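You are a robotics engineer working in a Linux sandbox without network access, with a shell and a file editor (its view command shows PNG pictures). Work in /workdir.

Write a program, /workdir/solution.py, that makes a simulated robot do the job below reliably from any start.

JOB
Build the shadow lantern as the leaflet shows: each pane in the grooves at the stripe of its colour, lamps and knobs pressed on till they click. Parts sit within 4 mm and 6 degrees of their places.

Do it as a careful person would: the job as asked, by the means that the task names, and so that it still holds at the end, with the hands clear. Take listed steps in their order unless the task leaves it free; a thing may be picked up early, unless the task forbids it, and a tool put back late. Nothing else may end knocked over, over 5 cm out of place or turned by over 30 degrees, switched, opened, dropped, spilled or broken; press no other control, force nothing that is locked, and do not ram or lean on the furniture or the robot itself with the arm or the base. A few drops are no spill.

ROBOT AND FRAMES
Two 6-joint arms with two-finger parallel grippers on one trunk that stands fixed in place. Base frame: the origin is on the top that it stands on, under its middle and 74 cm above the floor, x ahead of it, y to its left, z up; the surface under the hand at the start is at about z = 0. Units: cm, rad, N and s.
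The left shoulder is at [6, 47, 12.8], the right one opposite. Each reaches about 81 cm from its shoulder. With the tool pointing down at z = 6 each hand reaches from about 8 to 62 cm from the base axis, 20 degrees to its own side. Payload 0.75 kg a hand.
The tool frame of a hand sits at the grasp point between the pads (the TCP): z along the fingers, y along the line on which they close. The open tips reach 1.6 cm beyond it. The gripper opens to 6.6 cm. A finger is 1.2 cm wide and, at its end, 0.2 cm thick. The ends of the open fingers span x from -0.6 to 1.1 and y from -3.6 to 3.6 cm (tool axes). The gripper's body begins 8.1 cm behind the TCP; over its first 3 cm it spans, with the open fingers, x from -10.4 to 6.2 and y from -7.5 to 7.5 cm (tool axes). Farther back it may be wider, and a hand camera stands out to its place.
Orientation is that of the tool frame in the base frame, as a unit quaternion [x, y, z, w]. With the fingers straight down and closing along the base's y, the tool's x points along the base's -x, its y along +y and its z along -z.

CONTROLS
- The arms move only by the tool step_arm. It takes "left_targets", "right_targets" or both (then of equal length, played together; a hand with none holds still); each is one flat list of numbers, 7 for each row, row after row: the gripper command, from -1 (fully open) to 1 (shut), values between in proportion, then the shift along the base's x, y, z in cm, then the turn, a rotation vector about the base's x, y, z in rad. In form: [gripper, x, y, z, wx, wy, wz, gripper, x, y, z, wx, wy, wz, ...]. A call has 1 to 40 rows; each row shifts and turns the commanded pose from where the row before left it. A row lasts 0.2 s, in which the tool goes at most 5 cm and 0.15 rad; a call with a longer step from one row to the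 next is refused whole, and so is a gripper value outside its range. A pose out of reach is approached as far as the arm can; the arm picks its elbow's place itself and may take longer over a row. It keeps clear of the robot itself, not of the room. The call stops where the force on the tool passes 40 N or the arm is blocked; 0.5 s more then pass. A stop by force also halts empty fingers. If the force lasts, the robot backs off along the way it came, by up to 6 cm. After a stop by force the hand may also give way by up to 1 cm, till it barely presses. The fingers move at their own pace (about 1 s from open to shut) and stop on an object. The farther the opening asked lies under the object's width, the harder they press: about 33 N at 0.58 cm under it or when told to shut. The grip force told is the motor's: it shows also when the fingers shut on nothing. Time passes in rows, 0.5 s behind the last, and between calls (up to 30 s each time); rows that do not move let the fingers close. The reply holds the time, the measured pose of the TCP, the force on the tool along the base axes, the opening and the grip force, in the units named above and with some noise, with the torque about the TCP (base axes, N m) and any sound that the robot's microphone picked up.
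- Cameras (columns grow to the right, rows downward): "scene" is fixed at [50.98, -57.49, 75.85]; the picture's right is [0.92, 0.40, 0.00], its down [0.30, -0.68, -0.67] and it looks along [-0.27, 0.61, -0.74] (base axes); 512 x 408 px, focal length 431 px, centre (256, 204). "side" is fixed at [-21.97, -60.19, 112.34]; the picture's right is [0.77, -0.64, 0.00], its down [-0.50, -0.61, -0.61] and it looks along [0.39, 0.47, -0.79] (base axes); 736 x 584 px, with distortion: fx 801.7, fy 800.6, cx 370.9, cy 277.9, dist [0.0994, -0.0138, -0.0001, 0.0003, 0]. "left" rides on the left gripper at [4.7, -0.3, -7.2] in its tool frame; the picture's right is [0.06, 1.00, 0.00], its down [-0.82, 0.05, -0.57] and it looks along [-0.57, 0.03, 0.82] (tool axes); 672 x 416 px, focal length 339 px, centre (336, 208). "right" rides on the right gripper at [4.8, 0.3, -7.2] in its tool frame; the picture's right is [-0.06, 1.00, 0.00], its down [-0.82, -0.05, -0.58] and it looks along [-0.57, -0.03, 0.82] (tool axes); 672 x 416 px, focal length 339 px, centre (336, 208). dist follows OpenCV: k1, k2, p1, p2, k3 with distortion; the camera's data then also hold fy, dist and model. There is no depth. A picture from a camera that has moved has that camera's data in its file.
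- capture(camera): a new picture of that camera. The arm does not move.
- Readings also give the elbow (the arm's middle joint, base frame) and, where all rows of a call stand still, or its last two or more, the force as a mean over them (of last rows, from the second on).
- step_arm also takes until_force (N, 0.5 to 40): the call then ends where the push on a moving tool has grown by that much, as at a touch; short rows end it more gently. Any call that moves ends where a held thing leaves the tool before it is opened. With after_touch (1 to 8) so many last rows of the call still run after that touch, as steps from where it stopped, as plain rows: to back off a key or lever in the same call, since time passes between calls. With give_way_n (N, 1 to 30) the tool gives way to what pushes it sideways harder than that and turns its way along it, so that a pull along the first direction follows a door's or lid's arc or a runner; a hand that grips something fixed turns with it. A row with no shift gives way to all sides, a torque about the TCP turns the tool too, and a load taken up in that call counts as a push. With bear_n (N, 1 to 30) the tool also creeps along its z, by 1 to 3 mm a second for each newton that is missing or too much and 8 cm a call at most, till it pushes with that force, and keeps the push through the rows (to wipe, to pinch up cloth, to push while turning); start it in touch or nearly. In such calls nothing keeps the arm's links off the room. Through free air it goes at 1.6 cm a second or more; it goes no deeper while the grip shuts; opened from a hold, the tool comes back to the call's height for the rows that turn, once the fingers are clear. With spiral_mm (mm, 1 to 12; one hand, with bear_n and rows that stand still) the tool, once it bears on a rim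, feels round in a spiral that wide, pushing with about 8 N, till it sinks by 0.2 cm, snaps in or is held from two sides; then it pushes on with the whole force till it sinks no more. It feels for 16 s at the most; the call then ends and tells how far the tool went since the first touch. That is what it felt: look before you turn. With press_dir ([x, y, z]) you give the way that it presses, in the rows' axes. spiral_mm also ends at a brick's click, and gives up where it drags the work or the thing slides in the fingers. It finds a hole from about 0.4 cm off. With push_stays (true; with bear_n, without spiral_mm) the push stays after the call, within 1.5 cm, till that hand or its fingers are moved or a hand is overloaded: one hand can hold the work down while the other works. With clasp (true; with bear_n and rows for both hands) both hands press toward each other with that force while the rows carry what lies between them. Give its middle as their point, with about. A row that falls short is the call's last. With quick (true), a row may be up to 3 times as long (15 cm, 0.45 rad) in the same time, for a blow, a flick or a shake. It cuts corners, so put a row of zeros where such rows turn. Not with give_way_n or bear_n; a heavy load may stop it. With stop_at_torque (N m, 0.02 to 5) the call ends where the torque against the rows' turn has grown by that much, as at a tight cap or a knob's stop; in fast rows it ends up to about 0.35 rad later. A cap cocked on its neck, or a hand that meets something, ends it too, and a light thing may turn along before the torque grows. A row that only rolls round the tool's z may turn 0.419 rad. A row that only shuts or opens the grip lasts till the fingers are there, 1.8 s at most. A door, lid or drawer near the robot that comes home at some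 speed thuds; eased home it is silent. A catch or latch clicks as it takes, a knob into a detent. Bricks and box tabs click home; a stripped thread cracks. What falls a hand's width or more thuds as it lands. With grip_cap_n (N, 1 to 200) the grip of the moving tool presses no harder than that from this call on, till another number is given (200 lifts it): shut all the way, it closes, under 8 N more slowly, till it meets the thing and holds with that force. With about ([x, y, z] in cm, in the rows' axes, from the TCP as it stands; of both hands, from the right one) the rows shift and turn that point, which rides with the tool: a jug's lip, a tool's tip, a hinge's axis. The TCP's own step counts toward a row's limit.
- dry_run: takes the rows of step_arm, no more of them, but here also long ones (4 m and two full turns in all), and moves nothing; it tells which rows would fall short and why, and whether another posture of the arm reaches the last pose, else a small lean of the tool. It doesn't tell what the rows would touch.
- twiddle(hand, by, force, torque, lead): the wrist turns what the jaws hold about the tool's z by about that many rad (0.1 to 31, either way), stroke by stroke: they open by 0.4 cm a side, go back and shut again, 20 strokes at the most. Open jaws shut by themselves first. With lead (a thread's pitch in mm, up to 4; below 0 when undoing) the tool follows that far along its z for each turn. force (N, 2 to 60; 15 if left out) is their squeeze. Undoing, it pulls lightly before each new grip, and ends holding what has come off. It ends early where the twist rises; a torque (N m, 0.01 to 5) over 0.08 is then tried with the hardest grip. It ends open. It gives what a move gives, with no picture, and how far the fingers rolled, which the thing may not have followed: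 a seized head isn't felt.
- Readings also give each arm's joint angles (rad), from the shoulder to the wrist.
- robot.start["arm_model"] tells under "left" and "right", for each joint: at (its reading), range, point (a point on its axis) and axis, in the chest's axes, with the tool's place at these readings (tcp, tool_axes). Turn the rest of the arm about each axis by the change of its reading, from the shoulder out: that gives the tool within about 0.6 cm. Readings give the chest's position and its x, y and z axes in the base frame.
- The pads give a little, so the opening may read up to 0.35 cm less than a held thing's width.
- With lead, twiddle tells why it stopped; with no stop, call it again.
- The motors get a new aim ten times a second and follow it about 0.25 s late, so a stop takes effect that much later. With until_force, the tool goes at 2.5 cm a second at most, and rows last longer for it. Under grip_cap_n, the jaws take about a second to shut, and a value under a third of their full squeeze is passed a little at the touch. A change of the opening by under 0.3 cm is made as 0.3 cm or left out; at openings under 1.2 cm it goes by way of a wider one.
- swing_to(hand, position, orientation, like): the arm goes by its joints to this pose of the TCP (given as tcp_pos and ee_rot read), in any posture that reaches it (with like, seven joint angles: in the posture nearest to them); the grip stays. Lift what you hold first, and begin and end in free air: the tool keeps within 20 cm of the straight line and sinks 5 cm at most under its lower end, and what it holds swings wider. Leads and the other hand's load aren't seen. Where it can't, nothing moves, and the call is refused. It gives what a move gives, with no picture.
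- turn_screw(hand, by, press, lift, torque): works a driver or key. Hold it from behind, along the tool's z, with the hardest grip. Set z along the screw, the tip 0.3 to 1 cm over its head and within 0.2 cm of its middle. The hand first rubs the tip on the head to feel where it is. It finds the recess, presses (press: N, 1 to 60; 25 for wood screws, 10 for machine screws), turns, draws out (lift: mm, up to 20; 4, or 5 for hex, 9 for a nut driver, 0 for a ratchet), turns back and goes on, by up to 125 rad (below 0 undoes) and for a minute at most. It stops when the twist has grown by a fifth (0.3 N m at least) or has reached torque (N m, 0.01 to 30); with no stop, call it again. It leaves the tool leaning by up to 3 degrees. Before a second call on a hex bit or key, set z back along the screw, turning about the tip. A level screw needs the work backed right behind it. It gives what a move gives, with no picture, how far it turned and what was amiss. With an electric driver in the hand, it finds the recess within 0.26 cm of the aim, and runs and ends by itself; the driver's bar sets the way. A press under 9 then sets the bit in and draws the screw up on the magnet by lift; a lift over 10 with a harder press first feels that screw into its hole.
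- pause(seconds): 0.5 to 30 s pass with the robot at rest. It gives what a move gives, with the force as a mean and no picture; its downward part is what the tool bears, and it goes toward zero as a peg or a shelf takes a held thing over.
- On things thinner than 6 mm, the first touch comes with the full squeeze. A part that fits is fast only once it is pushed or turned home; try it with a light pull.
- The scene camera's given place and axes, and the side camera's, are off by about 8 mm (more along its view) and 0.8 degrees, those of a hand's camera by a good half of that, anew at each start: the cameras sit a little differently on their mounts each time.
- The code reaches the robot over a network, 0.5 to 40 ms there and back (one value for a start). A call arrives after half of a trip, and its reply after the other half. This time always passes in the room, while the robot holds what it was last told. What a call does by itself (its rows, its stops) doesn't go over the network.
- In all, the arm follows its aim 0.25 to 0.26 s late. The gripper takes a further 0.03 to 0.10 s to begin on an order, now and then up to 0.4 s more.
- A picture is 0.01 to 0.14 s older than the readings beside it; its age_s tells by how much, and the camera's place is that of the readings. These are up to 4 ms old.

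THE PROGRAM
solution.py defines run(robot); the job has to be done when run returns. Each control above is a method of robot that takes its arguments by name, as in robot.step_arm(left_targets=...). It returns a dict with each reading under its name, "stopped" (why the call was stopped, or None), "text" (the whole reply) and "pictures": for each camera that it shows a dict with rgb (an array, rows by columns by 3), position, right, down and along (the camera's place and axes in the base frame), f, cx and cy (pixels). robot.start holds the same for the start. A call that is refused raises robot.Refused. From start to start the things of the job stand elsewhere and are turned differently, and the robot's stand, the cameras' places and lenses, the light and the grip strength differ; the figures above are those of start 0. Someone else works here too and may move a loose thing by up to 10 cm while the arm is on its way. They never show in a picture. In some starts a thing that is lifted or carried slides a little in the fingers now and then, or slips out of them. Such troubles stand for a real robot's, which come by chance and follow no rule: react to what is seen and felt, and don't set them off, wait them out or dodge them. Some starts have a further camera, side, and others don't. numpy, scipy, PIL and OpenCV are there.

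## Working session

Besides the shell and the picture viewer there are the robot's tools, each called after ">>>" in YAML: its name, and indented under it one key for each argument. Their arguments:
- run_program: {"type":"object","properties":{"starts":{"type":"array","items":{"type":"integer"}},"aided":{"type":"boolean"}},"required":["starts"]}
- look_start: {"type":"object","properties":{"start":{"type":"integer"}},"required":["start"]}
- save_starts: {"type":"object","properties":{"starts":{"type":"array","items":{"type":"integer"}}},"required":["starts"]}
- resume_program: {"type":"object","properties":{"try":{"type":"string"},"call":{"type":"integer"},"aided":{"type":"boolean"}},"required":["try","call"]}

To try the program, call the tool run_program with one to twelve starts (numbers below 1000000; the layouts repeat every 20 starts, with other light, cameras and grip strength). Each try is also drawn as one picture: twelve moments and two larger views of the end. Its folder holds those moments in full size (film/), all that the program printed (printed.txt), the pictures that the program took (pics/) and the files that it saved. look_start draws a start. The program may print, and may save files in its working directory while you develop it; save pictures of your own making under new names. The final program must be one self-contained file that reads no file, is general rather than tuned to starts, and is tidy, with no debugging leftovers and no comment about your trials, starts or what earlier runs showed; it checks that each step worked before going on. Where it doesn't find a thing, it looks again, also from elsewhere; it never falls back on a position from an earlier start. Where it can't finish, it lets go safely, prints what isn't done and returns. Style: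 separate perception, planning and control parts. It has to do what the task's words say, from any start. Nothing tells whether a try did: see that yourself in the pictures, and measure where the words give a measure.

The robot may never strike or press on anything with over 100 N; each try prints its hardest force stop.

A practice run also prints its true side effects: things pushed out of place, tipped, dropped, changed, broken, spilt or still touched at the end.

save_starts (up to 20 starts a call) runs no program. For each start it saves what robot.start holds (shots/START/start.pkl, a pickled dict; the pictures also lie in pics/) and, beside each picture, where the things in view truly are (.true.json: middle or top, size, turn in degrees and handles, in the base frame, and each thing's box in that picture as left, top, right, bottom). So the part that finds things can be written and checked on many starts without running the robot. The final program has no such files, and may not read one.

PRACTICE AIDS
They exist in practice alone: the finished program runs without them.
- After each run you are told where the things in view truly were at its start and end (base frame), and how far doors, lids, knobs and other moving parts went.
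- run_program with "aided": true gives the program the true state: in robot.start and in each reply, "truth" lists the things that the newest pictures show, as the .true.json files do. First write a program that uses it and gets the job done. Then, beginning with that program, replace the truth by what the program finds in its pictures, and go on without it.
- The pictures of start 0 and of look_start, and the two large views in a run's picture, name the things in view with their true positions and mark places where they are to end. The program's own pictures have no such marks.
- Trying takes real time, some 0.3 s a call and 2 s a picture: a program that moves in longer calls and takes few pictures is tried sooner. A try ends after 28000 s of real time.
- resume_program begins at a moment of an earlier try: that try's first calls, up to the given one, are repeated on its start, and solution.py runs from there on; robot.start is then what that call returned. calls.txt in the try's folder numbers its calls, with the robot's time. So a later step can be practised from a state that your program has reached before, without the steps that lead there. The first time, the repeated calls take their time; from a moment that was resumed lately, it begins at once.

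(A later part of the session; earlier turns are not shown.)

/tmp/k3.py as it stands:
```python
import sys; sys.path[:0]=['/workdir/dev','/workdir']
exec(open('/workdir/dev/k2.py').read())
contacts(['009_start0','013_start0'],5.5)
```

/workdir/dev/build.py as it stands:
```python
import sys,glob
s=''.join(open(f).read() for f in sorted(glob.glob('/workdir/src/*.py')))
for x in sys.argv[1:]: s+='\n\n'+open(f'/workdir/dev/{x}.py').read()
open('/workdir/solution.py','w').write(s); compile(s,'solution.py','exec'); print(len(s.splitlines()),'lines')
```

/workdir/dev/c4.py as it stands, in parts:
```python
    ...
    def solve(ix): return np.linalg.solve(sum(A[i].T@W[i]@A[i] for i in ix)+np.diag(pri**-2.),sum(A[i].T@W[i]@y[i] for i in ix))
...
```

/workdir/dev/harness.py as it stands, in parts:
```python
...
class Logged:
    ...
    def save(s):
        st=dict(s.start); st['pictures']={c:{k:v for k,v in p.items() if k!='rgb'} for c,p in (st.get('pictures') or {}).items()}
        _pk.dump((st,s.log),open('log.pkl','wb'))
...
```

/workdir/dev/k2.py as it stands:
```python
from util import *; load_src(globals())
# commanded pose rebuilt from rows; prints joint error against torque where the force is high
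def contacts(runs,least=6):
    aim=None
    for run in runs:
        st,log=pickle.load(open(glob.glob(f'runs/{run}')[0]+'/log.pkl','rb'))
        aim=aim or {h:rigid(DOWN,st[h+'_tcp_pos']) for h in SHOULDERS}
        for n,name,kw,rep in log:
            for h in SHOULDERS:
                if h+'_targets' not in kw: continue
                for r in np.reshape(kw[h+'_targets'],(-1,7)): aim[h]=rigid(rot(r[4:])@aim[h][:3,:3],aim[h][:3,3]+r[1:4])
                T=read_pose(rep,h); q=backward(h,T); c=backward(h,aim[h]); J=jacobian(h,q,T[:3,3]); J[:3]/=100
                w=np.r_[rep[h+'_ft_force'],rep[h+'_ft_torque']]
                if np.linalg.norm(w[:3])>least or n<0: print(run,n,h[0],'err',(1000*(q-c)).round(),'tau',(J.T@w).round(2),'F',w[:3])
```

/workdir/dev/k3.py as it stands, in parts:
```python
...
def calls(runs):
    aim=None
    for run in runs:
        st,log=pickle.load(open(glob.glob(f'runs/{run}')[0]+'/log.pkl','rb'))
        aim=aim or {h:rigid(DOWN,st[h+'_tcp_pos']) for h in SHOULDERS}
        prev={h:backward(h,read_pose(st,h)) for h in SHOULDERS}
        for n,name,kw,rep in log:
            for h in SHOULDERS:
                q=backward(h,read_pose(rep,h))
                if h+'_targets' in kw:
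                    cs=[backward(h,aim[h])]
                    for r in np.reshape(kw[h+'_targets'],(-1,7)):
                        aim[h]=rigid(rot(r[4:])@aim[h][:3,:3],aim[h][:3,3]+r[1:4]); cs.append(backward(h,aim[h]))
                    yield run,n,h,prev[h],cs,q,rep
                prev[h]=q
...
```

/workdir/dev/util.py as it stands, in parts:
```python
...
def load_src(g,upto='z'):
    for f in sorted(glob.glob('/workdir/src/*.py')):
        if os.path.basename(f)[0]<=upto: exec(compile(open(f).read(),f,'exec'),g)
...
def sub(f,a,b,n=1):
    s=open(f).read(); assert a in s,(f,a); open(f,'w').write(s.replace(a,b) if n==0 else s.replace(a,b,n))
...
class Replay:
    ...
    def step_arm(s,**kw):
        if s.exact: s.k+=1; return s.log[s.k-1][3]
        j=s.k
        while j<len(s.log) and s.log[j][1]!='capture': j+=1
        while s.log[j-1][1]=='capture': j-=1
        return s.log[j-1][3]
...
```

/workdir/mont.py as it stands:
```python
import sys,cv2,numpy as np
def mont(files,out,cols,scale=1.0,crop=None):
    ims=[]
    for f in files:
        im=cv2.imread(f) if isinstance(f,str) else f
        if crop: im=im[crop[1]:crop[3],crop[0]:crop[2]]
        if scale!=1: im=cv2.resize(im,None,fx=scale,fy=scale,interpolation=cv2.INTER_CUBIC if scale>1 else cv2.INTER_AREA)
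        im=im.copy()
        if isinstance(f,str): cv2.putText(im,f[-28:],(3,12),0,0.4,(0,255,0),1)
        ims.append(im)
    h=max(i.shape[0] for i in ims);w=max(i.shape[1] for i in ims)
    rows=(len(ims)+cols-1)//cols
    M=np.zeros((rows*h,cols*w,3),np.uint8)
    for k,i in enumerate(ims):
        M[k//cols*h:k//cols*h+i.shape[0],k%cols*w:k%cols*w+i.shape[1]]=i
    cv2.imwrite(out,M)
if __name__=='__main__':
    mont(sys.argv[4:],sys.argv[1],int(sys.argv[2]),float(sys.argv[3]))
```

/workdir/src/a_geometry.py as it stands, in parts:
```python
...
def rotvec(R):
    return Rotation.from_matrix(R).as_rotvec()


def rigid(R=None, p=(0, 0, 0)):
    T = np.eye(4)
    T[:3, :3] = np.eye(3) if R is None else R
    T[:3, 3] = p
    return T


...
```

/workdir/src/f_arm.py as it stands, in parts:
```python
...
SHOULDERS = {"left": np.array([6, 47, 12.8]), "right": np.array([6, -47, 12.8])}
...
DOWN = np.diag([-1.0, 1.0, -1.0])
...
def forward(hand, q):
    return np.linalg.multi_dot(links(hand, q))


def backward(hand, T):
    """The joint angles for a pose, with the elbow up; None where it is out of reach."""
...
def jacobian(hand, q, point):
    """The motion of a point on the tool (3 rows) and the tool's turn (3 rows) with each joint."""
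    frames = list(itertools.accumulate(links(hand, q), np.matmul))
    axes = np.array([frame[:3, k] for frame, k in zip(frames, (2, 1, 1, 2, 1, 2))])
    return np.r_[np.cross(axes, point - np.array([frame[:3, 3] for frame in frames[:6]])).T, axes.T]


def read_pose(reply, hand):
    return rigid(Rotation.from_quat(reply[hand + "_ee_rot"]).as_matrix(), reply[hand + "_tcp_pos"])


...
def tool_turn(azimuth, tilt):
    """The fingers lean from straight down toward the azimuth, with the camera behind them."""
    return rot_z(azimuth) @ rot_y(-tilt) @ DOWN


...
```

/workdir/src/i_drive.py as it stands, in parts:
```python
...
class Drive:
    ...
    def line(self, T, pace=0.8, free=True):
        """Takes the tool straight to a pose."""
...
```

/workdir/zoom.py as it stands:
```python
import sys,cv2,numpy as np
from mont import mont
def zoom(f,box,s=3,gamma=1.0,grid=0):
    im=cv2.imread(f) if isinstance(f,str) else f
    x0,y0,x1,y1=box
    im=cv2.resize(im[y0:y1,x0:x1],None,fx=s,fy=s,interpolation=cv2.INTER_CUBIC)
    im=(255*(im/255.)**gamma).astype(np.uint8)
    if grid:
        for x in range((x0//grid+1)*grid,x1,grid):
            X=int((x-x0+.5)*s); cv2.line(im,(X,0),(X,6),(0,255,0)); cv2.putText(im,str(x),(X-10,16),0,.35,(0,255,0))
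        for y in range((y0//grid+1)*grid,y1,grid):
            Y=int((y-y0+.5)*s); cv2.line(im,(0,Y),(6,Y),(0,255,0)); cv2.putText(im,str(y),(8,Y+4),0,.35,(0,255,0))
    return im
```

```bash
cd /workdir; python3 - <<'E'
import sys; sys.path[:0]=['/workdir/dev']
from util import sub
sub('dev/k3.py',"            for h in SHOULDERS:\n                q=","            for h in SHOULDERS if name!='capture' else ():\n                q=")
E
python3 dev/k3.py 15 62 009_start0 013_start0
```

```text
15 7 | dq   -4.4   -0.1   25.3    0.1  -39.7   -0.6 | q-last   -3.6   10.9   -0.6    7.9   23.3   -6.4 | q-max   -6.6   10.9   -9.1    7.9   20.3   -9.9
16 7 | dq    0.8   -6.0   16.7   -2.1  -27.4    3.8 | q-last   -2.8    5.0    1.2    5.7   19.0   -7.3 | q-max   -2.8    5.0   -7.3    5.7   16.0  -10.8
17 7 | dq   -0.2   -1.1    1.8    1.5   -3.3   -1.0 | q-last   -3.8    9.9    0.8    9.3   17.3  -11.2 | q-max   -3.8    9.9    0.8    9.3   17.3  -14.7
18 7 | dq    0.3   -0.2   -0.4    0.4    0.8   -4.3 | q-last   -3.2   10.8   -1.4    8.2   21.3  -14.2 | q-max   -3.2   10.8   -1.4    8.2   21.3  -17.7
19 7 | dq    0.5    0.0   -0.9   -5.1    0.4    0.1 | q-last   -3.1   11.0   -1.9    2.7   21.0   -8.3 | q-max   -3.1   11.0   -1.9    2.7   21.0  -11.8
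20 7 | dq   -0.9   -0.4    0.9    3.7   -3.9   -1.2 | q-last   -4.5   10.6   -0.1    7.8   16.7  -10.8 | q-max   -4.5   10.6   -0.1    4.8   16.7  -10.8
21 7 | dq    0.0    0.0   -0.8   -1.1    0.6    9.0 | q-last   -3.5   11.0   -1.8    6.7   21.2  -10.0 | q-max   -3.5   11.0   -1.8    6.7   21.2  -13.5
22 7 | dq   -0.6   -4.6   11.3    3.5  -12.0   -4.0 | q-last   -4.2    6.4   -2.4    7.0   22.6  -13.8 | q-max   -4.2    6.4  -10.9    4.0   19.6  -13.8
23 7 | dq    0.5   -1.7    2.3   -1.9   -2.8    8.6 | q-last   -3.0    9.3    0.5    5.6   18.7   -7.8 | q-max   -3.0    9.3    0.5    5.6   18.7  -11.3
24 7 | dq   -0.2    0.1   -1.3    2.5    2.1    3.2 | q-last   -3.7   11.1   -3.1    7.2   23.7   -4.9 | q-max   -3.7   11.1   -3.1    4.2   23.7   -8.4
25 3 | dq    0.5   -0.3    0.7   -1.2   -2.1    2.0 | q-last   -3.1   -7.9   -1.1    6.2   19.4   -6.2 | q-max   -3.1   -7.9   -1.1    6.2   19.4   -6.2
26 5 | dq    0.5  -11.4   -1.3    0.5    3.6   -0.3 | q-last   -3.0   18.4   -3.1    7.8   25.2   -8.5 | q-max   -3.0   16.3   -3.1    7.8   25.2   -8.5
27 7 | dq   -0.2   -0.2   -1.6   12.8    2.0   -6.0 | q-last   -3.7   16.0   -3.4    6.3   23.5   -7.5 | q-max   -3.7   16.0   -3.4    3.3   23.5  -11.0
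28 7 | dq   -0.0   -0.4   -1.1   -3.9    4.6    3.7 | q-last   -3.6   15.8   -2.9    3.1   26.1   -2.6 | q-max   -3.6   15.8   -2.9    3.1   26.1   -6.1
29 7 | dq    0.5   -2.2    2.6    1.8   -2.8   -5.0 | q-last   -3.0   14.1    0.8    3.4   22.8   -5.3 | q-max   -3.0   14.1    0.8    0.4   19.8   -8.8
30 7 | dq    0.1    0.5   -2.3    1.0   -4.1  -10.5 | q-last   -3.5   16.7   -4.1    4.0   22.7  -11.6 | q-max   -3.5   16.7   -4.1    1.0   19.7  -15.1
31 7 | dq    0.1   -1.8   -1.5   -2.2    5.5    6.0 | q-last   -3.4   14.4   -5.3    3.0   27.9   -2.9 | q-max   -3.4   14.4  -13.8    3.0   27.9   -6.4
32 7 | dq    0.5   -2.0    8.2    3.9   -4.8   -6.2 | q-last   -3.0   14.3    4.1    5.7   17.5   -6.5 | q-max   -3.0   14.3    4.1    2.7   17.5  -10.0
33 7 | dq   -1.0    0.8   -0.1   -2.6   -9.9   -8.6 | q-last   -4.5   17.1   -4.2    2.7   19.4   -8.9 | q-max   -4.5   17.1   -4.2    2.7   16.4  -12.4
34 7 | dq    0.1   -0.7    8.8    4.0    1.3    1.8 | q-last   -3.5   15.5    2.2    4.7   22.6   -2.0 | q-max   -3.5   15.5   -6.3    1.7   22.6   -5.5
35 7 | dq    0.7   -1.6    1.8   -1.4  -14.9    1.2 | q-last   -2.9   14.6    1.0    3.8   15.9   -4.7 | q-max   -2.9   14.6    1.0    3.8   12.9   -4.7
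36 7 | dq    0.0    0.0    5.1   -1.8    2.2    0.2 | q-last   -3.5   16.3    2.0    3.3   21.6   -5.7 | q-max   -3.5   16.3   -6.5    3.3   21.6   -5.7
37 4 | dq   -1.1    0.2   -0.3   -2.6   -1.2   -1.0 | q-last   -4.7  -10.9    0.2    2.6   18.2   -7.0 | q-max   -4.7  -10.9    0.2    2.6   18.2   -7.0
38 4 | dq    0.3  -13.7    0.1   -0.5    2.9    1.2 | q-last   -3.2   12.6    0.6    4.6   22.2   -4.7 | q-max   -3.2   12.6    0.6    4.6   22.2   -4.7
39 7 | dq    1.0   -0.6    0.6    7.2   -0.5   -0.8 | q-last   -2.5   13.1    1.1    5.4   18.8   -5.4 | q-max   -2.5   13.1    1.1    2.4   18.8   -8.9
40 7 | dq    0.0   -1.1    0.7   -2.7    3.9   -5.8 | q-last   -3.5   12.5    1.2    2.5   23.3   -2.8 | q-max   -3.5   12.5    1.2    2.5   23.3   -6.3
41 7 | dq   -0.2   -0.5    1.8    0.1    3.4   -4.7 | q-last   -3.8   13.2    4.9    5.4   22.8   -7.9 | q-max   -3.8   13.2   -3.6    5.4   22.8  -11.4
42 7 | dq   -0.2   -1.4   -0.7   -1.1   -6.0    0.1 | q-last   -3.8   12.2    2.2    4.2   22.5   -7.5 | q-max   -3.8   12.2    2.2    4.2   19.5  -11.0
43 7 | dq    0.3   -0.1   -1.3   -0.4    1.1    2.3 | q-last   -3.2   13.6    1.6    4.9   21.9   -8.0 | q-max   -3.2   13.6    1.6    4.9   21.9  -11.5
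44 7 | dq    0.7   -0.5   -5.0   -5.5    6.8    6.6 | q-last   -2.8   13.2   -2.2   -0.3   27.6   -2.6 | q-max   -2.8   13.2   -2.2   -0.3   27.6   -6.1
45 7 | dq    0.3   -1.4    0.4    3.6    2.4   -5.7 | q-last   -3.3   12.3    3.3    3.9   23.2   -7.8 | q-max   -3.3   12.3    3.3    0.9   23.2  -11.3
46 7 | dq   -0.2    0.4   -2.3    1.0   -0.7    2.2 | q-last   -3.7   14.0    0.6    5.6   25.1   -5.6 | q-max   -3.7   14.0    0.6    5.6   22.1   -9.1
47 7 | dq   -0.5   -1.8    0.7    3.6    0.6  -10.6 | q-last   -4.1   11.8    3.6    8.3   23.3  -14.2 | q-max   -4.1   11.8    3.6    8.3   23.3  -17.7
48 7 | dq    1.0    0.9   -3.1   -0.8   -1.1   -7.5 | q-last   -2.5   14.6   -0.2    3.8   24.4   -9.5 | q-max   -2.5   14.6   -0.2    3.8   21.4  -13.0
49 7 | dq   -0.3   28.1   -0.7    0.4    0.7    0.7 | q-last   -3.9   -9.7    2.1    5.0   24.0   -7.4 | q-max   -3.9   -9.7    2.1    5.0   24.0   -7.4
50 5 | dq    2.0  -17.8    1.6   -5.6   -0.1    5.8 | q-last   -1.6    9.8    4.5   -1.0   23.3   -2.3 | q-max   -1.6    9.8    4.5   -1.0   23.3   -2.3
51 7 | dq    2.1   -0.1   -1.9   -0.7    1.9    2.6 | q-last    1.3   10.8    0.9    3.9   25.2   -5.5 | q-max   -1.7   10.8    0.9    3.9   25.2   -5.5
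52 7 | dq   -5.7   -0.2   -4.3   -2.2    5.4    4.1 | q-last   -0.1   10.7   -1.4    2.4   28.7   -4.0 | q-max   -3.1   10.7   -1.4    2.4   28.7   -4.0
53 7 | dq   -1.9   -0.9   -1.3    8.7   -0.9    0.2 | q-last   -1.6   10.0    1.6    8.7   22.5   -5.3 | q-max   -1.6   10.0    1.6    5.7   22.5   -8.8
54 7 | dq    0.0    0.5   -2.3    0.3    1.8   -2.8 | q-last    0.4   11.4    0.6    7.0   25.1  -10.8 | q-max    0.4   11.4    0.6    7.0   25.1  -14.3
55 7 | dq   -0.4   -0.2   -0.7   -0.5    0.7    4.3 | q-last   -0.1   10.7    0.1    6.2   24.0   -2.5 | q-max   -0.1   10.7   -8.4    6.2   24.0   -6.0
56 7 | dq   -1.6   -2.1   -1.5   -3.0    4.0    7.4 | q-last   -1.2    8.8   -2.8    3.7   27.4   -1.6 | q-max   -1.2    8.8  -11.3    3.7   27.4   -5.1
57 7 | dq    0.8    1.9   -3.9    1.9    7.7    1.5 | q-last    1.2   12.8   -4.8   -0.1   31.0    1.5 | q-max    1.2   12.8   -4.8   -3.1   31.0   -2.0
58 7 | dq   -0.5   -0.8   -0.1   -1.2    1.8   -7.2 | q-last   -0.2   10.1   -0.9   -1.9   25.2   -3.1 | q-max   -0.2   10.1   -0.9   -4.9   25.2   -6.6
59 7 | dq   -0.4   -1.6    9.1    9.0  -10.4   -0.8 | q-last   -0.0    9.3   -1.7    2.7   29.2    0.5 | q-max   -0.0    9.3  -10.2   -0.3   26.2   -3.0
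60 7 | dq   -2.3   -0.7   -2.2    3.0   -5.4  -12.2 | q-last   -1.9   10.2   -3.5    5.0   26.1   -9.5 | q-max   -1.9   10.2   -3.5    5.0   23.1  -13.0
61 7 | dq   -2.4   33.5   -1.9   -1.5   -2.6    1.9 | q-last   -2.0   -5.6   -3.2    0.5   23.7   -2.4 | q-max   -2.0   -5.6   -3.2    0.5   23.7   -2.4
62 5 | dq   -0.8  -13.9   -1.3   -0.3   -2.1    0.5 | q-last   -0.4   16.9   -2.6    1.7   24.3   -3.8 | q-max   -0.4   14.1   -2.6    1.7   24.3   -3.8
```

```bash
cd /workdir; cat > /tmp/k4.py <<'E'
import sys; sys.path[:0]=['/workdir/dev','/workdir']
from util import *; load_src(globals())
st,log=pickle.load(open('/workdir/runs/013_start0/log.pkl','rb'))
L=[e[3] for e in log[15:90]]
for k in ('left_tcp_pos','left_ee_rot','left_joint angles','left_ft_force'):
    a=np.array([r[k] for r in L if k in r]); print(k,(a.std(0)*1000).round(2),np.ptp(a,axis=0)*1000)
a=np.array([backward('left',read_pose(r,'left')) for r in L]); print(a.std(0)*1000)
for e in log[22:50]:
    r=e[3]; q=backward('right',read_pose(r,'right')); j=np.delete(r['right_joint angles'],2)
    print(e[0],r['right_tcp_pos'],r['right_ee_rot'],(1000*j).round(),(1000*(q-j)).round(1))
E
python3 /tmp/k4.py
```

```text
left_tcp_pos [10.68  9.29 17.81] [50. 40. 70.]
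left_ee_rot [0.27 0.   0.6  0.48] [1. 0. 2. 1.]
left_joint angles [0.   0.85 0.   0.   0.   0.23 0.  ] [0. 2. 0. 0. 0. 2. 0.]
left_ft_force [440.29 503.58 542.74] [1800. 2200. 3400.]
[0.549 0.59  0.302 2.562 1.606 2.493]
23 [33.13, -4.74, 6.53] [-0.542, 0.833, 0.07, 0.085] [ 976.  445. 1513.   75.  976. -213.] [-0.9 -2.   2.3  1.  -3.1 -1.7]
24 [33.1, -4.72, 6.56] [-0.54, 0.834, 0.071, 0.084] [ 976.  443. 1513.   77.  977. -211.] [-1.   0.1  1.   1.5 -1.9 -0.5]
25 [33.11, -4.7, 6.56] [-0.54, 0.835, 0.071, 0.085] [ 976.  443. 1513.   79.  976. -211.] [-0.5 -0.2  1.6 -1.7 -3.1  1.6]
26 [33.1, -4.65, 7.16] [-0.54, 0.834, 0.073, 0.089] [ 976.  431. 1513.   79.  977. -211.] [-0.   0.4  0.3 -1.2 -0.4  1.3]
27 [32.94, -4.52, 7.23] [-0.54, 0.834, 0.078, 0.087] [ 976.  431. 1511.   89.  977. -216.] [-0.2  0.3  0.7  1.7  1.6  0.3]
28 [32.96, -4.6, 7.26] [-0.539, 0.834, 0.076, 0.086] [ 976.  429. 1513.   86.  981. -213.] [-0.2  1.9 -2.4  0.8  2.2  1. ]
29 [32.91, -4.58, 7.3] [-0.541, 0.833, 0.077, 0.087] [ 976.  429. 1511.   89.  983. -216.] [ 0.3 -0.3  2.1 -0.4 -2.6 -1. ]
30 [32.98, -4.45, 7.37] [-0.545, 0.83, 0.078, 0.09] [ 976.  429. 1513.   89.  976. -227.] [ 0.3  0.2 -2.1  0.6  0.3 -0.5]
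31 [32.97, -4.51, 7.48] [-0.543, 0.831, 0.077, 0.089] [ 976.  428. 1508.   87.  984. -223.] [ 0.4 -0.6  1.4  0.4 -2.2  1.4]
32 [32.82, -4.58, 7.34] [-0.545, 0.83, 0.078, 0.088] [ 976.  428. 1515.   93.  981. -229.] [ 0.9 -2.6  2.6 -1.7 -4.   1.2]
33 [33.01, -4.48, 7.34] [-0.548, 0.827, 0.078, 0.093] [ 976.  426. 1518.   89.  967. -239.] [-0.   0.3 -0.5 -0.3  0.1  2.7]
34 [32.79, -4.68, 7.09] [-0.547, 0.829, 0.078, 0.088] [ 976.  426. 1527.   91.  967. -234.] [ 0.1 -0.5 -0.6  1.6  1.5 -0.5]
35 [32.93, -4.48, 7.18] [-0.546, 0.828, 0.08, 0.095] [ 976.  424. 1527.   91.  955. -234.] [ 0.7 -0.1  1.1  0.3 -1.5  0.8]
36 [32.84, -4.66, 7.0] [-0.547, 0.829, 0.078, 0.092] [ 976.  424. 1534.   91.  955. -234.] [ 0.7 -0.1 -0.8 -1.6  0.7  1. ]
37 [32.94, -4.69, 7.0] [-0.547, 0.828, 0.077, 0.093] [ 976.  424. 1534.   86.  955. -232.] [-0.4  0.2 -1.1  0.9 -0.5 -2.1]
38 [32.94, -4.67, 7.67] [-0.547, 0.828, 0.079, 0.098] [ 977.  410. 1534.   86.  956. -232.] [-1.   0.5 -1.   0.3  1.4 -0.9]
39 [32.8, -4.58, 7.69] [-0.546, 0.828, 0.082, 0.097] [ 977.  410. 1534.   94.  956. -234.] [-0.1 -0.1 -0.4 -0.5  0.9  0.4]
40 [32.78, -4.68, 7.7] [-0.549, 0.826, 0.08, 0.096] [ 977.  408. 1534.   91.  963. -239.] [-0.   0.8  0.4 -0.2 -2.2 -0.4]
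41 [32.72, -4.78, 7.65] [-0.551, 0.825, 0.079, 0.094] [ 977.  408. 1536.   91.  965. -244.] [-0.3  0.3  0.1 -0.1 -0.9 -0.1]
42 [32.83, -4.68, 7.77] [-0.551, 0.825, 0.08, 0.098] [ 977.  408. 1534.   89.  960. -243.] [-0.5 -1.1  1.5  0.9 -1.9 -1. ]
43 [32.83, -4.66, 7.81] [-0.55, 0.825, 0.08, 0.098] [ 977.  407. 1534.   89.  960. -241.] [-0.2 -0.2  0.2  0.5 -0.8 -0.7]
44 [32.88, -4.67, 7.96] [-0.549, 0.826, 0.078, 0.098] [ 977.  407. 1529.   84.  965. -234.] [ 0.5 -0.6  0.1 -0.   1.  -1.1]
45 [32.79, -4.67, 8.01] [-0.551, 0.825, 0.079, 0.097] [ 977.  405. 1529.   89.  970. -243.] [ 0.8 -0.   0.5 -1.4 -1.6  2.2]
46 [32.83, -4.6, 8.07] [-0.55, 0.826, 0.08, 0.098] [ 977.  405. 1529.   87.  967. -237.] [ 0.6  0.3 -1.7  1.5  0.7 -1.6]
47 [32.79, -4.6, 8.14] [-0.553, 0.823, 0.081, 0.098] [ 977.  403. 1527.   91.  970. -248.] [ 0.1  0.5  1.   1.2 -1.7 -1.2]
48 [32.82, -4.49, 8.2] [-0.557, 0.821, 0.081, 0.1] [ 977.  403. 1527.   91.  965. -257.] [ 1.1  1.4 -2.1  0.4  2.2  0.3]
49 [32.75, -4.61, 6.81] [-0.557, 0.823, 0.076, 0.087] [ 977.  431. 1525.   93.  967. -257.] [ 0.8  1.6 -0.8 -1.3  0.8  1. ]
50 [32.77, -4.57, 7.64] [-0.556, 0.822, 0.077, 0.095] [ 979.  415. 1525.   87.  969. -253.] [ 0.8 -0.2  0.8 -0.9 -1.2  2.8]
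```

```bash
cd /workdir; cat > /tmp/k5.py <<'E'
import sys; sys.path[:0]=['/workdir/dev','/workdir']
from k3 import *
STEP=2*np.pi/4096
rows=[]
allc=list(calls(['009_start0','013_start0']))
J=np.array([np.delete(rep[h+'_joint angles'],2) for run,n,h,q0,cs,q,rep in allc if h=='right'])
print('offset of grid',[np.round(np.angle(np.exp(2j*np.pi*J[:,k]/STEP).mean())/2/np.pi,2) for k in range(6)],np.abs(np.exp(2j*np.pi*J/STEP).mean(0)))
D=[]
for run,n,h,q0,cs,q,rep in allc:
    if h!='right': continue
    j=np.round(np.delete(rep[h+'_joint angles'],2)/STEP)*STEP
    T=read_pose(rep,h); F=forward(h,j); D.append(np.r_[10*(T[:3,3]-F[:3,3]),1000*rotvec(T[:3,:3]@F[:3,:3].T)])
D=np.array(D); print('pose-FK(counts) mm,mrad',D.mean(0),D.std(0))
pj=None
for run,n,h,q0,cs,q,rep in allc:
    if h!='right': continue
    j=np.round(np.delete(rep[h+'_joint angles'],2)/STEP)*STEP; cs=np.array(cs)
    if run.startswith('013') and len(cs)==8 and pj is not None and (15<=n<85 or 110<n<172):
        moving=(cs[4]-cs[1])>0.005
        print(n,' '.join(('%5.1f/%5.1f/%5.1f'%(1000*(cs[1,k]-pj[k]),1000*(j[k]-pj[k]),1000*(j[k]-cs[4,k]))) if moving[k] else '   (%5.1f)       '%(1000*(j[k]-pj[k])) for k in range(6)))
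    pj=j
E
python3 /tmp/k5.py | head -70
```

```text
offset of grid [np.float64(0.34), np.float64(-0.42), np.float64(-0.31), np.float64(-0.15), np.float64(0.46), np.float64(0.08)] [0.056 0.043 0.028 0.085 0.095 0.039]
pose-FK(counts) mm,mrad [-0.005  0.064  0.012  0.484 -0.34  -0.54 ] [0.307 0.307 0.398 1.345 1.198 1.234]
15  -9.3/ -3.1/ -5.8    ( -1.5)         11.1/ 27.6/ -8.5    (  0.0)        -81.0/-41.4/ 21.5  -9.6/  0.0/-11.4
16    (  0.0)           ( -4.6)         -1.6/ 15.3/ -8.1    ( -1.5)        -62.6/-26.1/ 18.6  -5.0/  4.6/-11.4
17    (  0.0)           ( -3.1)           (  0.0)           (  0.0)           ( -3.1)         -6.7/  0.0/-14.3
18    (  0.0)           (  0.0)           (  0.0)           (  1.5)           ( -1.5)         -8.0/ -4.6/-17.6
19    (  0.0)           (  0.0)           (  0.0)           ( -3.1)           (  0.0)         -9.2/ -1.5/-13.4
20    (  0.0)           (  0.0)           (  3.1)        -20.9/  1.5/  4.5    ( -3.1)           (  0.0)       
21    (  0.0)           (  0.0)           (  0.0)           ( -1.5)           (  0.0)          1.8/ 10.7/-12.1
22    (  0.0)           ( -4.6)         -4.4/  9.2/-11.4 -17.8/  1.5/  1.3 -49.8/-12.3/ 19.5    ( -4.6)       
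23    (  0.0)           (  0.0)           (  0.0)           (  0.0)           (  0.0)         -1.9/  9.2/ -9.9
24    (  0.0)           ( -1.5)           (  0.0)        -18.8/  1.5/  2.4    (  1.5)        -10.8/  1.5/ -8.7
27    (  0.0)           (  0.0)           ( -1.5)         -8.9/ 10.7/  1.6    (  0.0)        -14.0/ -4.6/-11.6
28    (  0.0)           ( -1.5)           (  1.5)           ( -3.1)           (  4.6)        -10.7/  3.1/ -7.3
29    (  0.0)           (  0.0)           ( -1.5)        -15.7/  3.1/  0.7 -39.2/  1.5/ 22.7 -16.0/ -3.1/ -8.1
30    (  0.0)           (  0.0)           (  1.5)        -18.4/  0.0/  0.4 -44.7/ -7.7/ 19.0 -17.1/-10.7/-14.6
31    (  0.0)           ( -1.5)        -14.3/ -4.6/-15.3    ( -1.5)           (  7.7)         -9.2/  4.6/ -7.2
32    (  0.0)           (  0.0)           (  7.7)        -16.9/  6.1/  5.0    ( -1.5)        -16.3/ -6.1/-10.8
33    (  0.0)           ( -1.5)           (  3.1)           ( -4.6)        -49.1/-15.3/ 15.7 -16.4/-10.7/-15.3
34    (  0.0)           (  0.0)        -11.0/  7.7/ -6.4 -16.1/  1.5/ -0.4    (  0.0)        -10.7/  4.6/ -5.7
35    (  0.0)           ( -3.1)           (  0.0)           (  0.0)        -43.7/-10.7/ 15.0    (  0.0)       
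36    (  0.0)           (  0.0)        -11.6/  7.7/ -5.7    (  0.0)           (  0.0)           (  0.0)       
39    (  0.0)           (  0.0)           (  0.0)        -12.8/  7.7/  2.4    (  0.0)        -14.1/ -3.1/-10.0
40    (  0.0)           ( -1.5)           (  0.0)           ( -3.1)           (  7.7)        -19.5/ -4.6/ -6.1
41    (  0.0)           (  0.0)        -19.3/  1.5/ -4.2    (  0.0)           (  1.5)        -14.4/ -4.6/-11.2
42    (  0.0)           (  0.0)           ( -1.5)           ( -1.5)        -44.2/ -4.6/ 21.6 -10.1/  1.5/ -9.3
43    (  0.0)           ( -1.5)           (  0.0)           (  0.0)           (  0.0)         -8.8/  1.5/-10.6
44    (  0.0)           (  0.0)           ( -4.6)           ( -4.6)           (  4.6)         -9.1/  6.1/ -5.7
45    (  0.0)           ( -1.5)           (  0.0)        -15.7/  4.6/  2.3    (  4.6)        -15.9/ -7.7/-12.8
46    (  0.0)           (  0.0)           (  0.0)           ( -1.5)        -41.9/ -3.1/ 20.9  -8.2/  6.1/ -6.7
47    (  0.0)           ( -1.5)           ( -3.1)           (  3.1)           (  3.1)        -16.3/-12.3/-17.0
48    (  0.0)           (  0.0)           (  0.0)           (  0.0)        -41.7/ -4.6/ 19.1 -16.2/ -9.2/-14.0
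49    (  0.0)          4.7/ 27.6/  2.4    ( -1.5)           (  3.1)           (  1.5)           (  0.0)       
51  -7.1/  4.6/ -0.3    (  0.0)           ( -1.5)           ( -3.1)           (  0.0)           (  7.7)       
52 -16.0/ -7.7/ -3.7    (  0.0)           ( -4.6)           (  0.0)           (  7.7)           (  1.5)       
53    ( -1.5)           ( -1.5)           ( -1.5)        -16.2/  6.1/  4.3    ( -1.5)        -11.6/  1.5/ -7.9
54    (  0.0)           (  0.0)           ( -1.5)           (  0.0)           (  1.5)        -10.4/ -1.5/-12.1
55    (  0.0)           (  0.0)        -16.8/  0.0/ -8.2    (  0.0)           (  0.0)        -12.8/  1.5/ -6.7
56    ( -1.5)           (  0.0)        -15.3/ -4.6/-14.3    ( -3.1)           (  6.1)         -7.8/  7.7/ -5.5
57    (  0.0)           ( -1.5)           (  0.0)        -11.8/  6.1/ -0.0    (  4.6)        -17.1/ -1.5/ -5.4
58    (  0.0)           (  0.0)           (  0.0)        -17.3/ -4.6/ -5.3    (  1.5)        -18.2/ -3.1/ -5.9
59    (  0.0)           (  0.0)         -6.7/  7.7/-10.6  -8.4/  9.2/ -0.4 -53.9/ -7.7/ 28.2 -19.5/ -3.1/ -4.6
60    ( -3.1)           (  0.0)           ( -3.1)           (  3.1)        -48.5/ -4.6/ 25.9 -18.6/-10.7/-13.2
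61    (  0.0)          4.3/ 30.7/  6.7    (  0.0)           ( -1.5)           ( -4.6)           (  3.1)       
63  -3.8/  3.1/ -5.2    ( -1.5)         -4.5/ 10.7/ -9.8    ( -1.5)           (  6.1)        -17.3/ -7.7/-11.4
64    (  0.0)           (  0.0)           ( -3.1)         -9.5/  9.2/  0.7 -49.0/ -6.1/ 24.9 -18.2/ -4.6/ -7.4
65    (  0.0)           ( -1.5)        -11.1/ -1.5/-15.5 -19.9/ -4.6/ -2.7    (  4.6)        -18.8/ -4.6/ -6.8
66    (  0.0)           (  0.0)        -10.8/  3.1/-11.1    ( -3.1)           (  3.1)        -14.6/  3.1/ -3.4
67    (  0.0)           (  0.0)           ( -1.5)        -11.3/  4.6/ -2.1 -45.7/ -4.6/ 23.1 -20.2/ -6.1/ -6.9
68    (  0.0)           ( -1.5)           (  0.0)           (  0.0)           (  3.1)        -18.8/ -4.6/ -6.8
69    (  3.1)           (  0.0)           ( -1.5)           ( -3.1)           (  6.1)        -18.0/ -6.1/ -9.1
70    (  0.0)           (  0.0)           (  0.0)           (  3.1)        -49.2/-12.3/ 18.9 -20.4/-12.3/-12.9
71    (  0.0)           ( -3.1)        -10.1/  3.1/-11.8    (  0.0)           (  7.7)        -20.6/ -6.1/ -6.6
72    (  0.0)           (  0.0)           (  0.0)        -19.4/  0.0/  1.4 -47.3/ -7.7/ 21.7    ( -1.5)       
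75    (  0.0)           (  0.0)           ( -1.5)           ( -1.5)        -43.0/  4.6/ 29.6    (  4.6)       
76    (  0.0)           ( -1.5)           ( -1.5)           ( -1.5)        -48.6/ -3.1/ 27.6  -6.2/  6.1/ -8.7
77    (  0.0)           (  0.0)           ( -1.5)           ( -3.1)           (  4.6)        -10.1/  3.1/ -7.8
78    (  0.0)           (  0.0)           ( -6.1)           (  0.0)           (  4.6)         -6.5/ 10.7/ -3.8
79    (  0.0)           (  0.0)           ( -1.5)        -15.0/  0.0/ -3.0    (  1.5)        -17.6/  0.0/ -3.4
80    (  0.0)           ( -1.5)           (  0.0)           (  4.6)           (  1.5)        -12.2/  0.0/ -8.8
81    (  0.0)           (  0.0)           (  0.0)           ( -1.5)           (  0.0)        -22.4/ -6.1/ -4.8
82    (  1.5)           (  0.0)           ( -1.5)           ( -3.1)           (  0.0)        -16.3/  4.6/ -0.1
83    (  0.0)           (  0.0)           ( -3.1)        -15.5/  6.1/  3.7    (  1.5)        -17.9/ -4.6/ -7.7
84    (  0.0)           (  0.0)          3.2/ 13.8/-14.4    ( -3.1)        -61.6/-16.9/ 26.7 -23.4/ -9.2/ -6.8
112  -0.3/  6.1/ -5.6    (  0.0)         17.7/ 29.1/-13.6 -52.7/-27.6/  7.1 -86.5/-52.2/ 16.3  -3.2/  0.0/-17.8
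113    ( -3.1)           ( -3.1)         16.5/ 30.7/-10.8 -31.2/-10.7/  2.4 -65.5/-35.3/ 12.2    (  3.1)       
114  -2.6/  1.5/ -7.9    ( -3.1)          4.1/ 16.9/-12.2    ( -3.1)        -51.5/-23.0/ 10.5    (  4.6)       
115  -1.9/  0.0/-10.1    ( -3.1)         -9.2/  6.1/ -9.7    ( -3.1)           ( -1.5)           (  1.5)       
116    ( -1.5)           (  0.0)           (  0.0)        -11.2/  9.2/  2.4    (  1.5)        -16.1/ -9.2/-14.1
117  -1.0/  0.0/-11.0    (  0.0)           (  0.0)           (  0.0)           (  1.5)        -12.2/ -7.7/-16.4
```

```bash
cd /workdir; cat > /tmp/k6.py <<'E'
import sys; sys.path[:0]=['/workdir/dev','/workdir']
from k3 import *
allc=[c for c in calls(['009_start0','013_start0']) if c[2]=='right']
J=np.array([np.delete(rep[h+'_joint angles'],2) for run,n,h,q0,cs,q,rep in allc])
for k in range(6):
    steps=np.linspace(1.45e-3,1.62e-3,20000); c=np.exp(2j*np.pi*J[:,k,None]/steps).mean(0); i=np.abs(c).argmax(); print(k,steps[i],abs(c[i]),np.angle(c[i])/2/np.pi)
D=[]
for (run,n,h,q0,cs,q,rep),j in zip(allc,J):
    T=read_pose(rep,h); F=forward(h,j); D.append(np.r_[10*(T[:3,3]-F[:3,3]),1000*rotvec(T[:3,:3]@F[:3,:3].T)])
D=np.array(D); print('pose-FK(readings) mm,mrad',D.mean(0),D.std(0))
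import matplotlib; matplotlib.use('Agg'); import matplotlib.pyplot as plt
fig,ax=plt.subplots(2,3,figsize=(15,9))
for (a,b),col in (((15,92),'r'),((112,181),'b'),((206,280),'g')):
    E=[];Tq=[]
    for (run,n,h,q0,cs,q,rep),j in zip(allc,J):
        if run.startswith('013') and a<=n<=b:
            T=read_pose(rep,h); Jm=jacobian(h,j,T[:3,3]); Jm[:3]/=100
            E.append(1000*(j-cs[-1])); Tq.append(Jm.T@np.r_[rep[h+'_ft_force'],rep[h+'_ft_torque']])
    E=np.array(E);Tq=np.array(Tq)
    for k in range(6): ax.flat[k].plot(E[:,k],Tq[:,k],col+'.')
plt.savefig('v/a.png',dpi=80)
E
python3 /tmp/k6.py
```

```text
0 0.0015964198209910494 0.22616880898612582 0.04631096789523745
1 0.0015849017450872544 0.2063067293881648 -0.2457405635132833
2 0.0014945507275363767 0.16743961925109788 -0.2271608706366283
3 0.0016190564528226412 0.1732918674512942 0.14396458732173306
4 0.0015029491474573729 0.15183933902008698 0.23338886635193815
5 0.0015047002350117504 0.14588110386734912 -0.4678835605580878
pose-FK(readings) mm,mrad [ 0.026  0.039  0.012  0.499 -0.288 -0.651] [0.278 0.245 0.314 1.166 1.021 1.162]Traceback (most recent call last):
  File "/tmp/k6.py", line 11, in <module>
    import matplotlib; matplotlib.use('Agg'); import matplotlib.pyplot as plt
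    ^^^^^^^^^^^^^^^^^
ModuleNotFoundError: No module named 'matplotlib'
```

```bash
cd /workdir; cat >> dev/util.py <<'E'
def plot(panels,out='v/a.png',cols=3,W=440,H=340):
    """panels: list of (title,[(x,y,line),...])"""
    ims=[]; C=[(0,0,220),(220,0,0),(0,150,0),(0,150,220),(200,0,200),(0,0,0),(150,150,0)]
    for title,series in panels:
        im=np.full((H,W,3),255,np.uint8); X=np.concatenate([np.ravel(s[0]) for s in series]); Y=np.concatenate([np.ravel(s[1]) for s in series])
        lo=np.array([X.min(),Y.min()],float); hi=np.array([X.max(),Y.max()],float); m=(hi-lo)*.04+1e-9; lo-=m; hi+=m
        f=lambda x,y:(int(40+(x-lo[0])/(hi[0]-lo[0])*(W-45)),int(H-20-(y-lo[1])/(hi[1]-lo[1])*(H-35)))
        for k in (0,1):
            st=10**np.floor(np.log10((hi[k]-lo[k])/2.5)); st*=1 if (hi[k]-lo[k])/st<10 else 2 if (hi[k]-lo[k])/st<18 else 5
            for v in np.arange(np.ceil(lo[k]/st),hi[k]/st)*st:
                a,b=(f(v,lo[1]),f(v,hi[1])) if k==0 else (f(lo[0],v),f(hi[0],v)); cv2.line(im,a,b,(225,225,225))
                cv2.putText(im,'%g'%round(v,6),(a[0]-10,H-5) if k==0 else (0,a[1]+4),0,.38,(0,0,0))
        for s,c in zip(series,C*9):
            P=[f(x,y) for x,y in zip(np.ravel(s[0]),np.ravel(s[1]))]
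            for p in P: cv2.circle(im,p,2,c,-1)
            if len(s)>2 and s[2]:
                for p,q in zip(P,P[1:]): cv2.line(im,p,q,c,1,cv2.LINE_AA)
        cv2.putText(im,title,(45,12),0,.45,(0,0,0)); ims.append(im)
    mont(ims,out,cols)
def fused(rep,h,g):
    T=g['read_pose'](rep,h); j=np.delete(rep[h+'_joint angles'],2); F=g['forward'](h,j); J=g['jacobian'](h,j,F[:3,3])
    w=np.array([100]*3+[1000]*3); r=np.r_[T[:3,3]-F[:3,3],g['rotvec'](T[:3,:3]@F[:3,:3].T)]
    A=J*w[:,None]; return j+np.linalg.solve(A.T@A+np.eye(6)/.00055**2,A.T@(r*w))
E
python3 - <<'E'
import sys; sys.path[:0]=['/workdir/dev']
from util import sub
sub('dev/k3.py',"q=backward(h,read_pose(rep,h))","q=fused(rep,h,globals())")
E
cat > /tmp/k6.py <<'E'
import sys; sys.path[:0]=['/workdir/dev','/workdir']
from k3 import *
allc=[c for c in calls(['009_start0','013_start0']) if c[2]=='right']
S=[[] for k in range(6)]
for (a,b) in ((15,92),(112,181),(206,280)):
    E=[];Tq=[]
    for (run,n,h,q0,cs,q,rep) in allc:
        if run.startswith('013') and a<=n<=b:
            T=read_pose(rep,h); Jm=jacobian(h,q,T[:3,3]); Jm[:3]/=100
            E.append(1000*(q-cs[-1])); Tq.append(Jm.T@np.r_[rep[h+'_ft_force'],rep[h+'_ft_torque']])
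    E=np.array(E);Tq=np.array(Tq)
    for k in range(6): S[k].append((E[:,k],Tq[:,k]))
plot([(f'q{k}: torque vs q-cmd',S[k]) for k in range(6)])
E
python3 /tmp/k6.py
```

```text
(no output)
```

View /workdir/v/a.png

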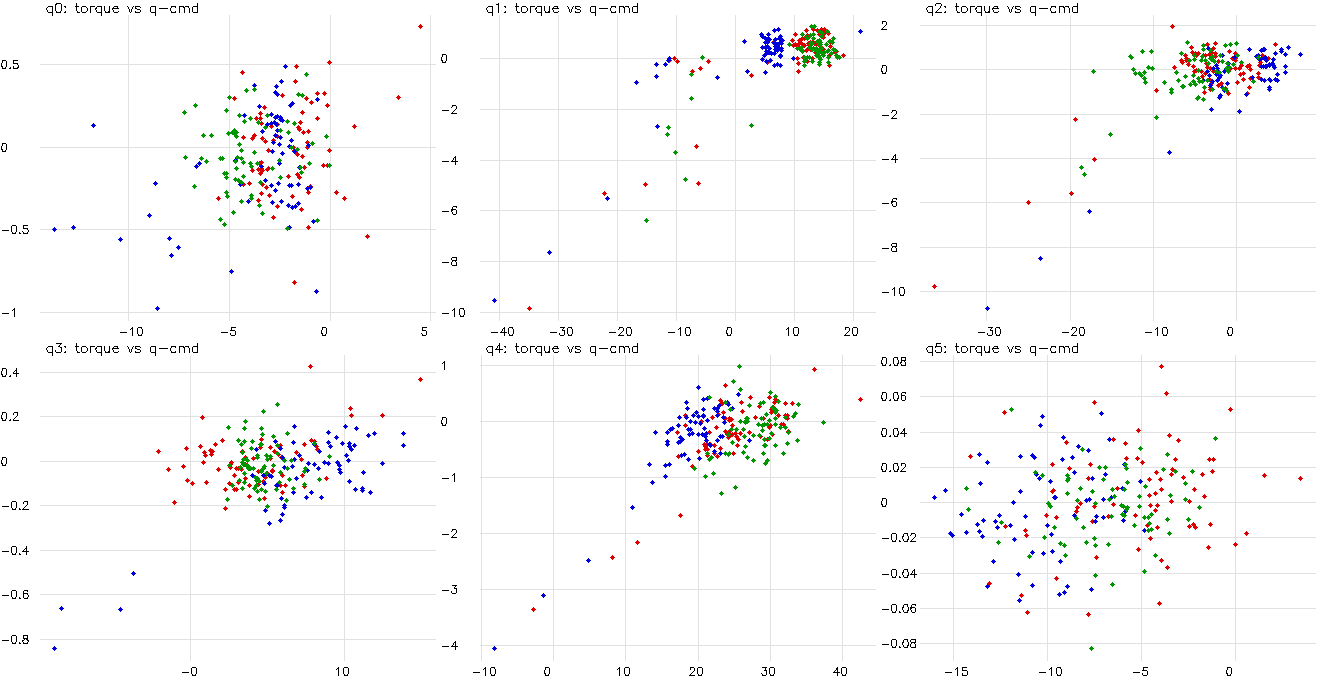

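```bash
cd /workdir; cat > dev/x_id.py <<'E'
def run(robot):
    robot=Logged(robot); H=list(SHOULDERS)
    aim={h:rigid(DOWN,robot.start[h+'_tcp_pos']) for h in H}; tags=[]
    def play(cs,tag):
        kw={}
        for h in H:
            rows=[]
            for c in cs:
                b=forward(h,c[h] if isinstance(c,dict) else home[h]+c*1e-3); a=aim[h]
                rows+=[-1,*(b[:3,3]-a[:3,3]),*rotvec(b[:3,:3]@a[:3,:3].T)]; aim[h]=b
            kw[h+'_targets']=[float(x) for x in rows]
        robot.step_arm(**kw); tags.append(tag)
    home={h:backward(h,rigid(tool_turn(-s*1.0,0.5),(27,s*11,24))) for h,s in (('left',1),('right',-1))}
    q0={h:backward(h,aim[h]) for h in H}
    play([{h:q0[h]+(home[h]-q0[h])*k/20 for h in H} for k in range(1,21)],'go')
    one=np.ones(6); w=np.array([1,1.5,1.5,1,1,1]); rng=np.random.default_rng(0)
    play([-30*one]*3,'go')
    for k in list(range(-30,8,2))+list(range(8,-32,-2)): play([-30*one+(k+30)*w],'stair')
    for k in range(12):
        g=rng.uniform(-3,3,6); play([g-35*w]*2+[g]*3,'fast')
    for k in range(10):
        g=rng.uniform(-3,3,6); play([g-35*w]*2+[g-s*w for s in (20,14,9,5,2,0,0)],'ease')
    for k in range(10):
        g=rng.uniform(-3,3,6); play([g+s*w for s in (-30,-30,22,22,-16,-16,12,12,-9,-9,6,6,-3,-3,0)],'degauss')
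    for amp in (6,9,12,15,18,22):
        for s in (1,1,-1,-1):
            play([s*amp*w,0*w],'pulse%d'%amp)
    robot.save(); _pk.dump(tags,open('tags.pkl','wb'))
E
python3 dev/build.py harness x_id
```

```text
1662 lines
```

>>> run_program:
  starts: [0,3]
  aided: true

```text
start 0: the program crashed; ended at 35 s after 42 calls; force stops 0; side effects: none; picture: runs/014_start0/film.png
truly, at the start (base frame, cm): lantern base middle [31.1, -4.4, 1.9], turned 171.0 degrees; bamboo spindle middle [37.0, -34.5, 7.2], turned -90.0 degrees; picture drum middle [28.0, -34.5, 3.9], turned -90.0 degrees; vane wheel middle [19.0, -33.5, 1.7], turned -90.0 degrees; lantern post middle [39.5, 25.0, 8.2], turned -90.0 degrees; lantern post middle [39.5, 20.0, 8.2], turned -90.0 degrees; lantern post middle [39.5, 15.0, 8.2], turned -90.0 degrees; lantern post middle [39.5, 10.0, 8.2], turned -90.0 degrees; red lantern pane middle [24.9, -23.0, 6.1], turned -90.0 degrees; yellow lantern pane middle [29.9, -23.0, 6.1], turned -90.0 degrees; red lantern pane middle [34.9, -23.0, 6.1], turned -90.0 degrees; yellow lantern pane middle [39.9, -23.0, 6.1], turned -90.0 degrees; lantern top frame middle [24.5, 12.8, 1.6], turned -90.0 degrees; little lamp middle [18.0, -19.0, 1.8], turned -90.0 degrees; little lamp middle [18.0, -23.5, 1.8], turned -90.0 degrees; gold knob middle [18.5, 26.0, 1.7], turned -90.0 degrees
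truly, at the end (base frame, cm): lantern base middle [31.1, -4.4, 1.9], turned 171.0 degrees; bamboo spindle middle [37.0, -34.5, 7.2], turned -90.0 degrees; picture drum middle [28.0, -34.5, 3.9], turned -90.0 degrees; vane wheel middle [19.0, -33.5, 1.7], turned -90.0 degrees; lantern post middle [39.5, 25.0, 8.2], turned -90.0 degrees; lantern post middle [39.5, 20.0, 8.2], turned -90.0 degrees; lantern post middle [39.5, 15.0, 8.2], turned -90.0 degrees; lantern post middle [39.5, 10.0, 8.2], turned -90.0 degrees; red lantern pane middle [24.9, -23.0, 6.1], turned -90.0 degrees; yellow lantern pane middle [29.9, -23.0, 6.1], turned -90.0 degrees; red lantern pane middle [34.9, -23.0, 6.1], turned -90.0 degrees; yellow lantern pane middle [39.9, -23.0, 6.1], turned -90.0 degrees; lantern top frame middle [24.5, 12.8, 1.6], turned -90.0 degrees; little lamp middle [18.0, -19.0, 1.8], turned -90.0 degrees; little lamp middle [18.0, -23.5, 1.8], turned -90.0 degrees; gold knob middle [18.5, 26.0, 1.7], turned -90.0 degrees
Traceback (most recent call last):
  File "solution.py", line 1654, in run
    g=rng.uniform(-3,3,6); play([g-35*w]*2+[g]*3,'fast')
                           ~~~~^^^^^^^^^^^^^^^^^^^^^^^^^
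  File "solution.py", line 1646, in play
    robot.step_arm(**kw); tags.append(tag)
    ~~~~~~~~~~~~~~^^^^^^
  File "solution.py", line 1614, in call
    rep=f(**kw); s.n+=1; s.note(rep); s.last=rep
Refused: row 3 steps farther than a row can; nothing moved

start 3: the program crashed; ended at 34 s after 42 calls; force stops 0; side effects: none; picture: runs/014_start3/film.png
truly, at the start (base frame, cm): lantern base middle [36.1, -0.7, 1.9], turned 0.0 degrees; bamboo spindle middle [41.7, -31.2, 7.2], turned -91.0 degrees; picture drum middle [32.7, -31.1, 3.9], turned -91.0 degrees; vane wheel middle [23.7, -30.0, 1.7], turned -91.0 degrees; lantern post middle [44.5, 30.0, 8.2], turned -90.0 degrees; lantern post middle [44.5, 25.0, 8.2], turned -90.0 degrees; lantern post middle [44.5, 20.0, 8.2], turned -90.0 degrees; lantern post middle [44.5, 15.0, 8.2], turned -90.0 degrees; red lantern pane middle [29.8, -19.6, 6.1], turned -91.0 degrees; yellow lantern pane middle [34.8, -19.6, 6.1], turned -91.0 degrees; red lantern pane middle [39.8, -19.7, 6.1], turned -91.0 degrees; yellow lantern pane middle [44.8, -19.7, 6.1], turned -91.0 degrees; lantern top frame middle [29.5, 17.8, 1.6], turned -90.0 degrees; little lamp middle [22.9, -15.5, 1.8], turned -91.0 degrees; little lamp middle [22.9, -20.0, 1.8], turned -91.0 degrees; gold knob middle [23.5, 31.0, 1.7], turned -90.0 degrees
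truly, at the end (base frame, cm): lantern base middle [36.1, -0.7, 1.9], turned 0.0 degrees; bamboo spindle middle [41.7, -31.2, 7.2], turned -91.0 degrees; picture drum middle [32.7, -31.1, 3.9], turned -91.0 degrees; vane wheel middle [23.7, -30.0, 1.7], turned -91.0 degrees; lantern post middle [44.5, 30.0, 8.2], turned -90.0 degrees; lantern post middle [44.5, 25.0, 8.2], turned -90.0 degrees; lantern post middle [44.5, 20.0, 8.2], turned -90.0 degrees; lantern post middle [44.5, 15.0, 8.2], turned -90.0 degrees; red lantern pane middle [29.8, -19.6, 6.1], turned -91.0 degrees; yellow lantern pane middle [34.8, -19.6, 6.1], turned -91.0 degrees; red lantern pane middle [39.8, -19.7, 6.1], turned -91.0 degrees; yellow lantern pane middle [44.8, -19.7, 6.1], turned -91.0 degrees; lantern top frame middle [29.5, 17.8, 1.6], turned -90.0 degrees; little lamp middle [22.9, -15.5, 1.8], turned -91.0 degrees; little lamp middle [22.9, -20.0, 1.8], turned -91.0 degrees; gold knob middle [23.5, 31.0, 1.7], turned -90.0 degrees
Traceback (most recent call last):
  File "solution.py", line 1654, in run
    g=rng.uniform(-3,3,6); play([g-35*w]*2+[g]*3,'fast')
                           ~~~~^^^^^^^^^^^^^^^^^^^^^^^^^
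  File "solution.py", line 1646, in play
    robot.step_arm(**kw); tags.append(tag)
    ~~~~~~~~~~~~~~^^^^^^
  File "solution.py", line 1614, in call
    rep=f(**kw); s.n+=1; s.note(rep); s.last=rep
Refused: row 3 steps farther than a row can; nothing moved
```

```bash
cd /workdir; python3 - <<'E'
import sys; sys.path[:0]=['/workdir/dev']
from util import sub
sub('dev/x_id.py',"home[h]+c*1e-3","home[h]+c*1e-3*(1,1,-1,1,1,1)")
E
python3 dev/build.py harness x_id
```

```text
1662 lines
```

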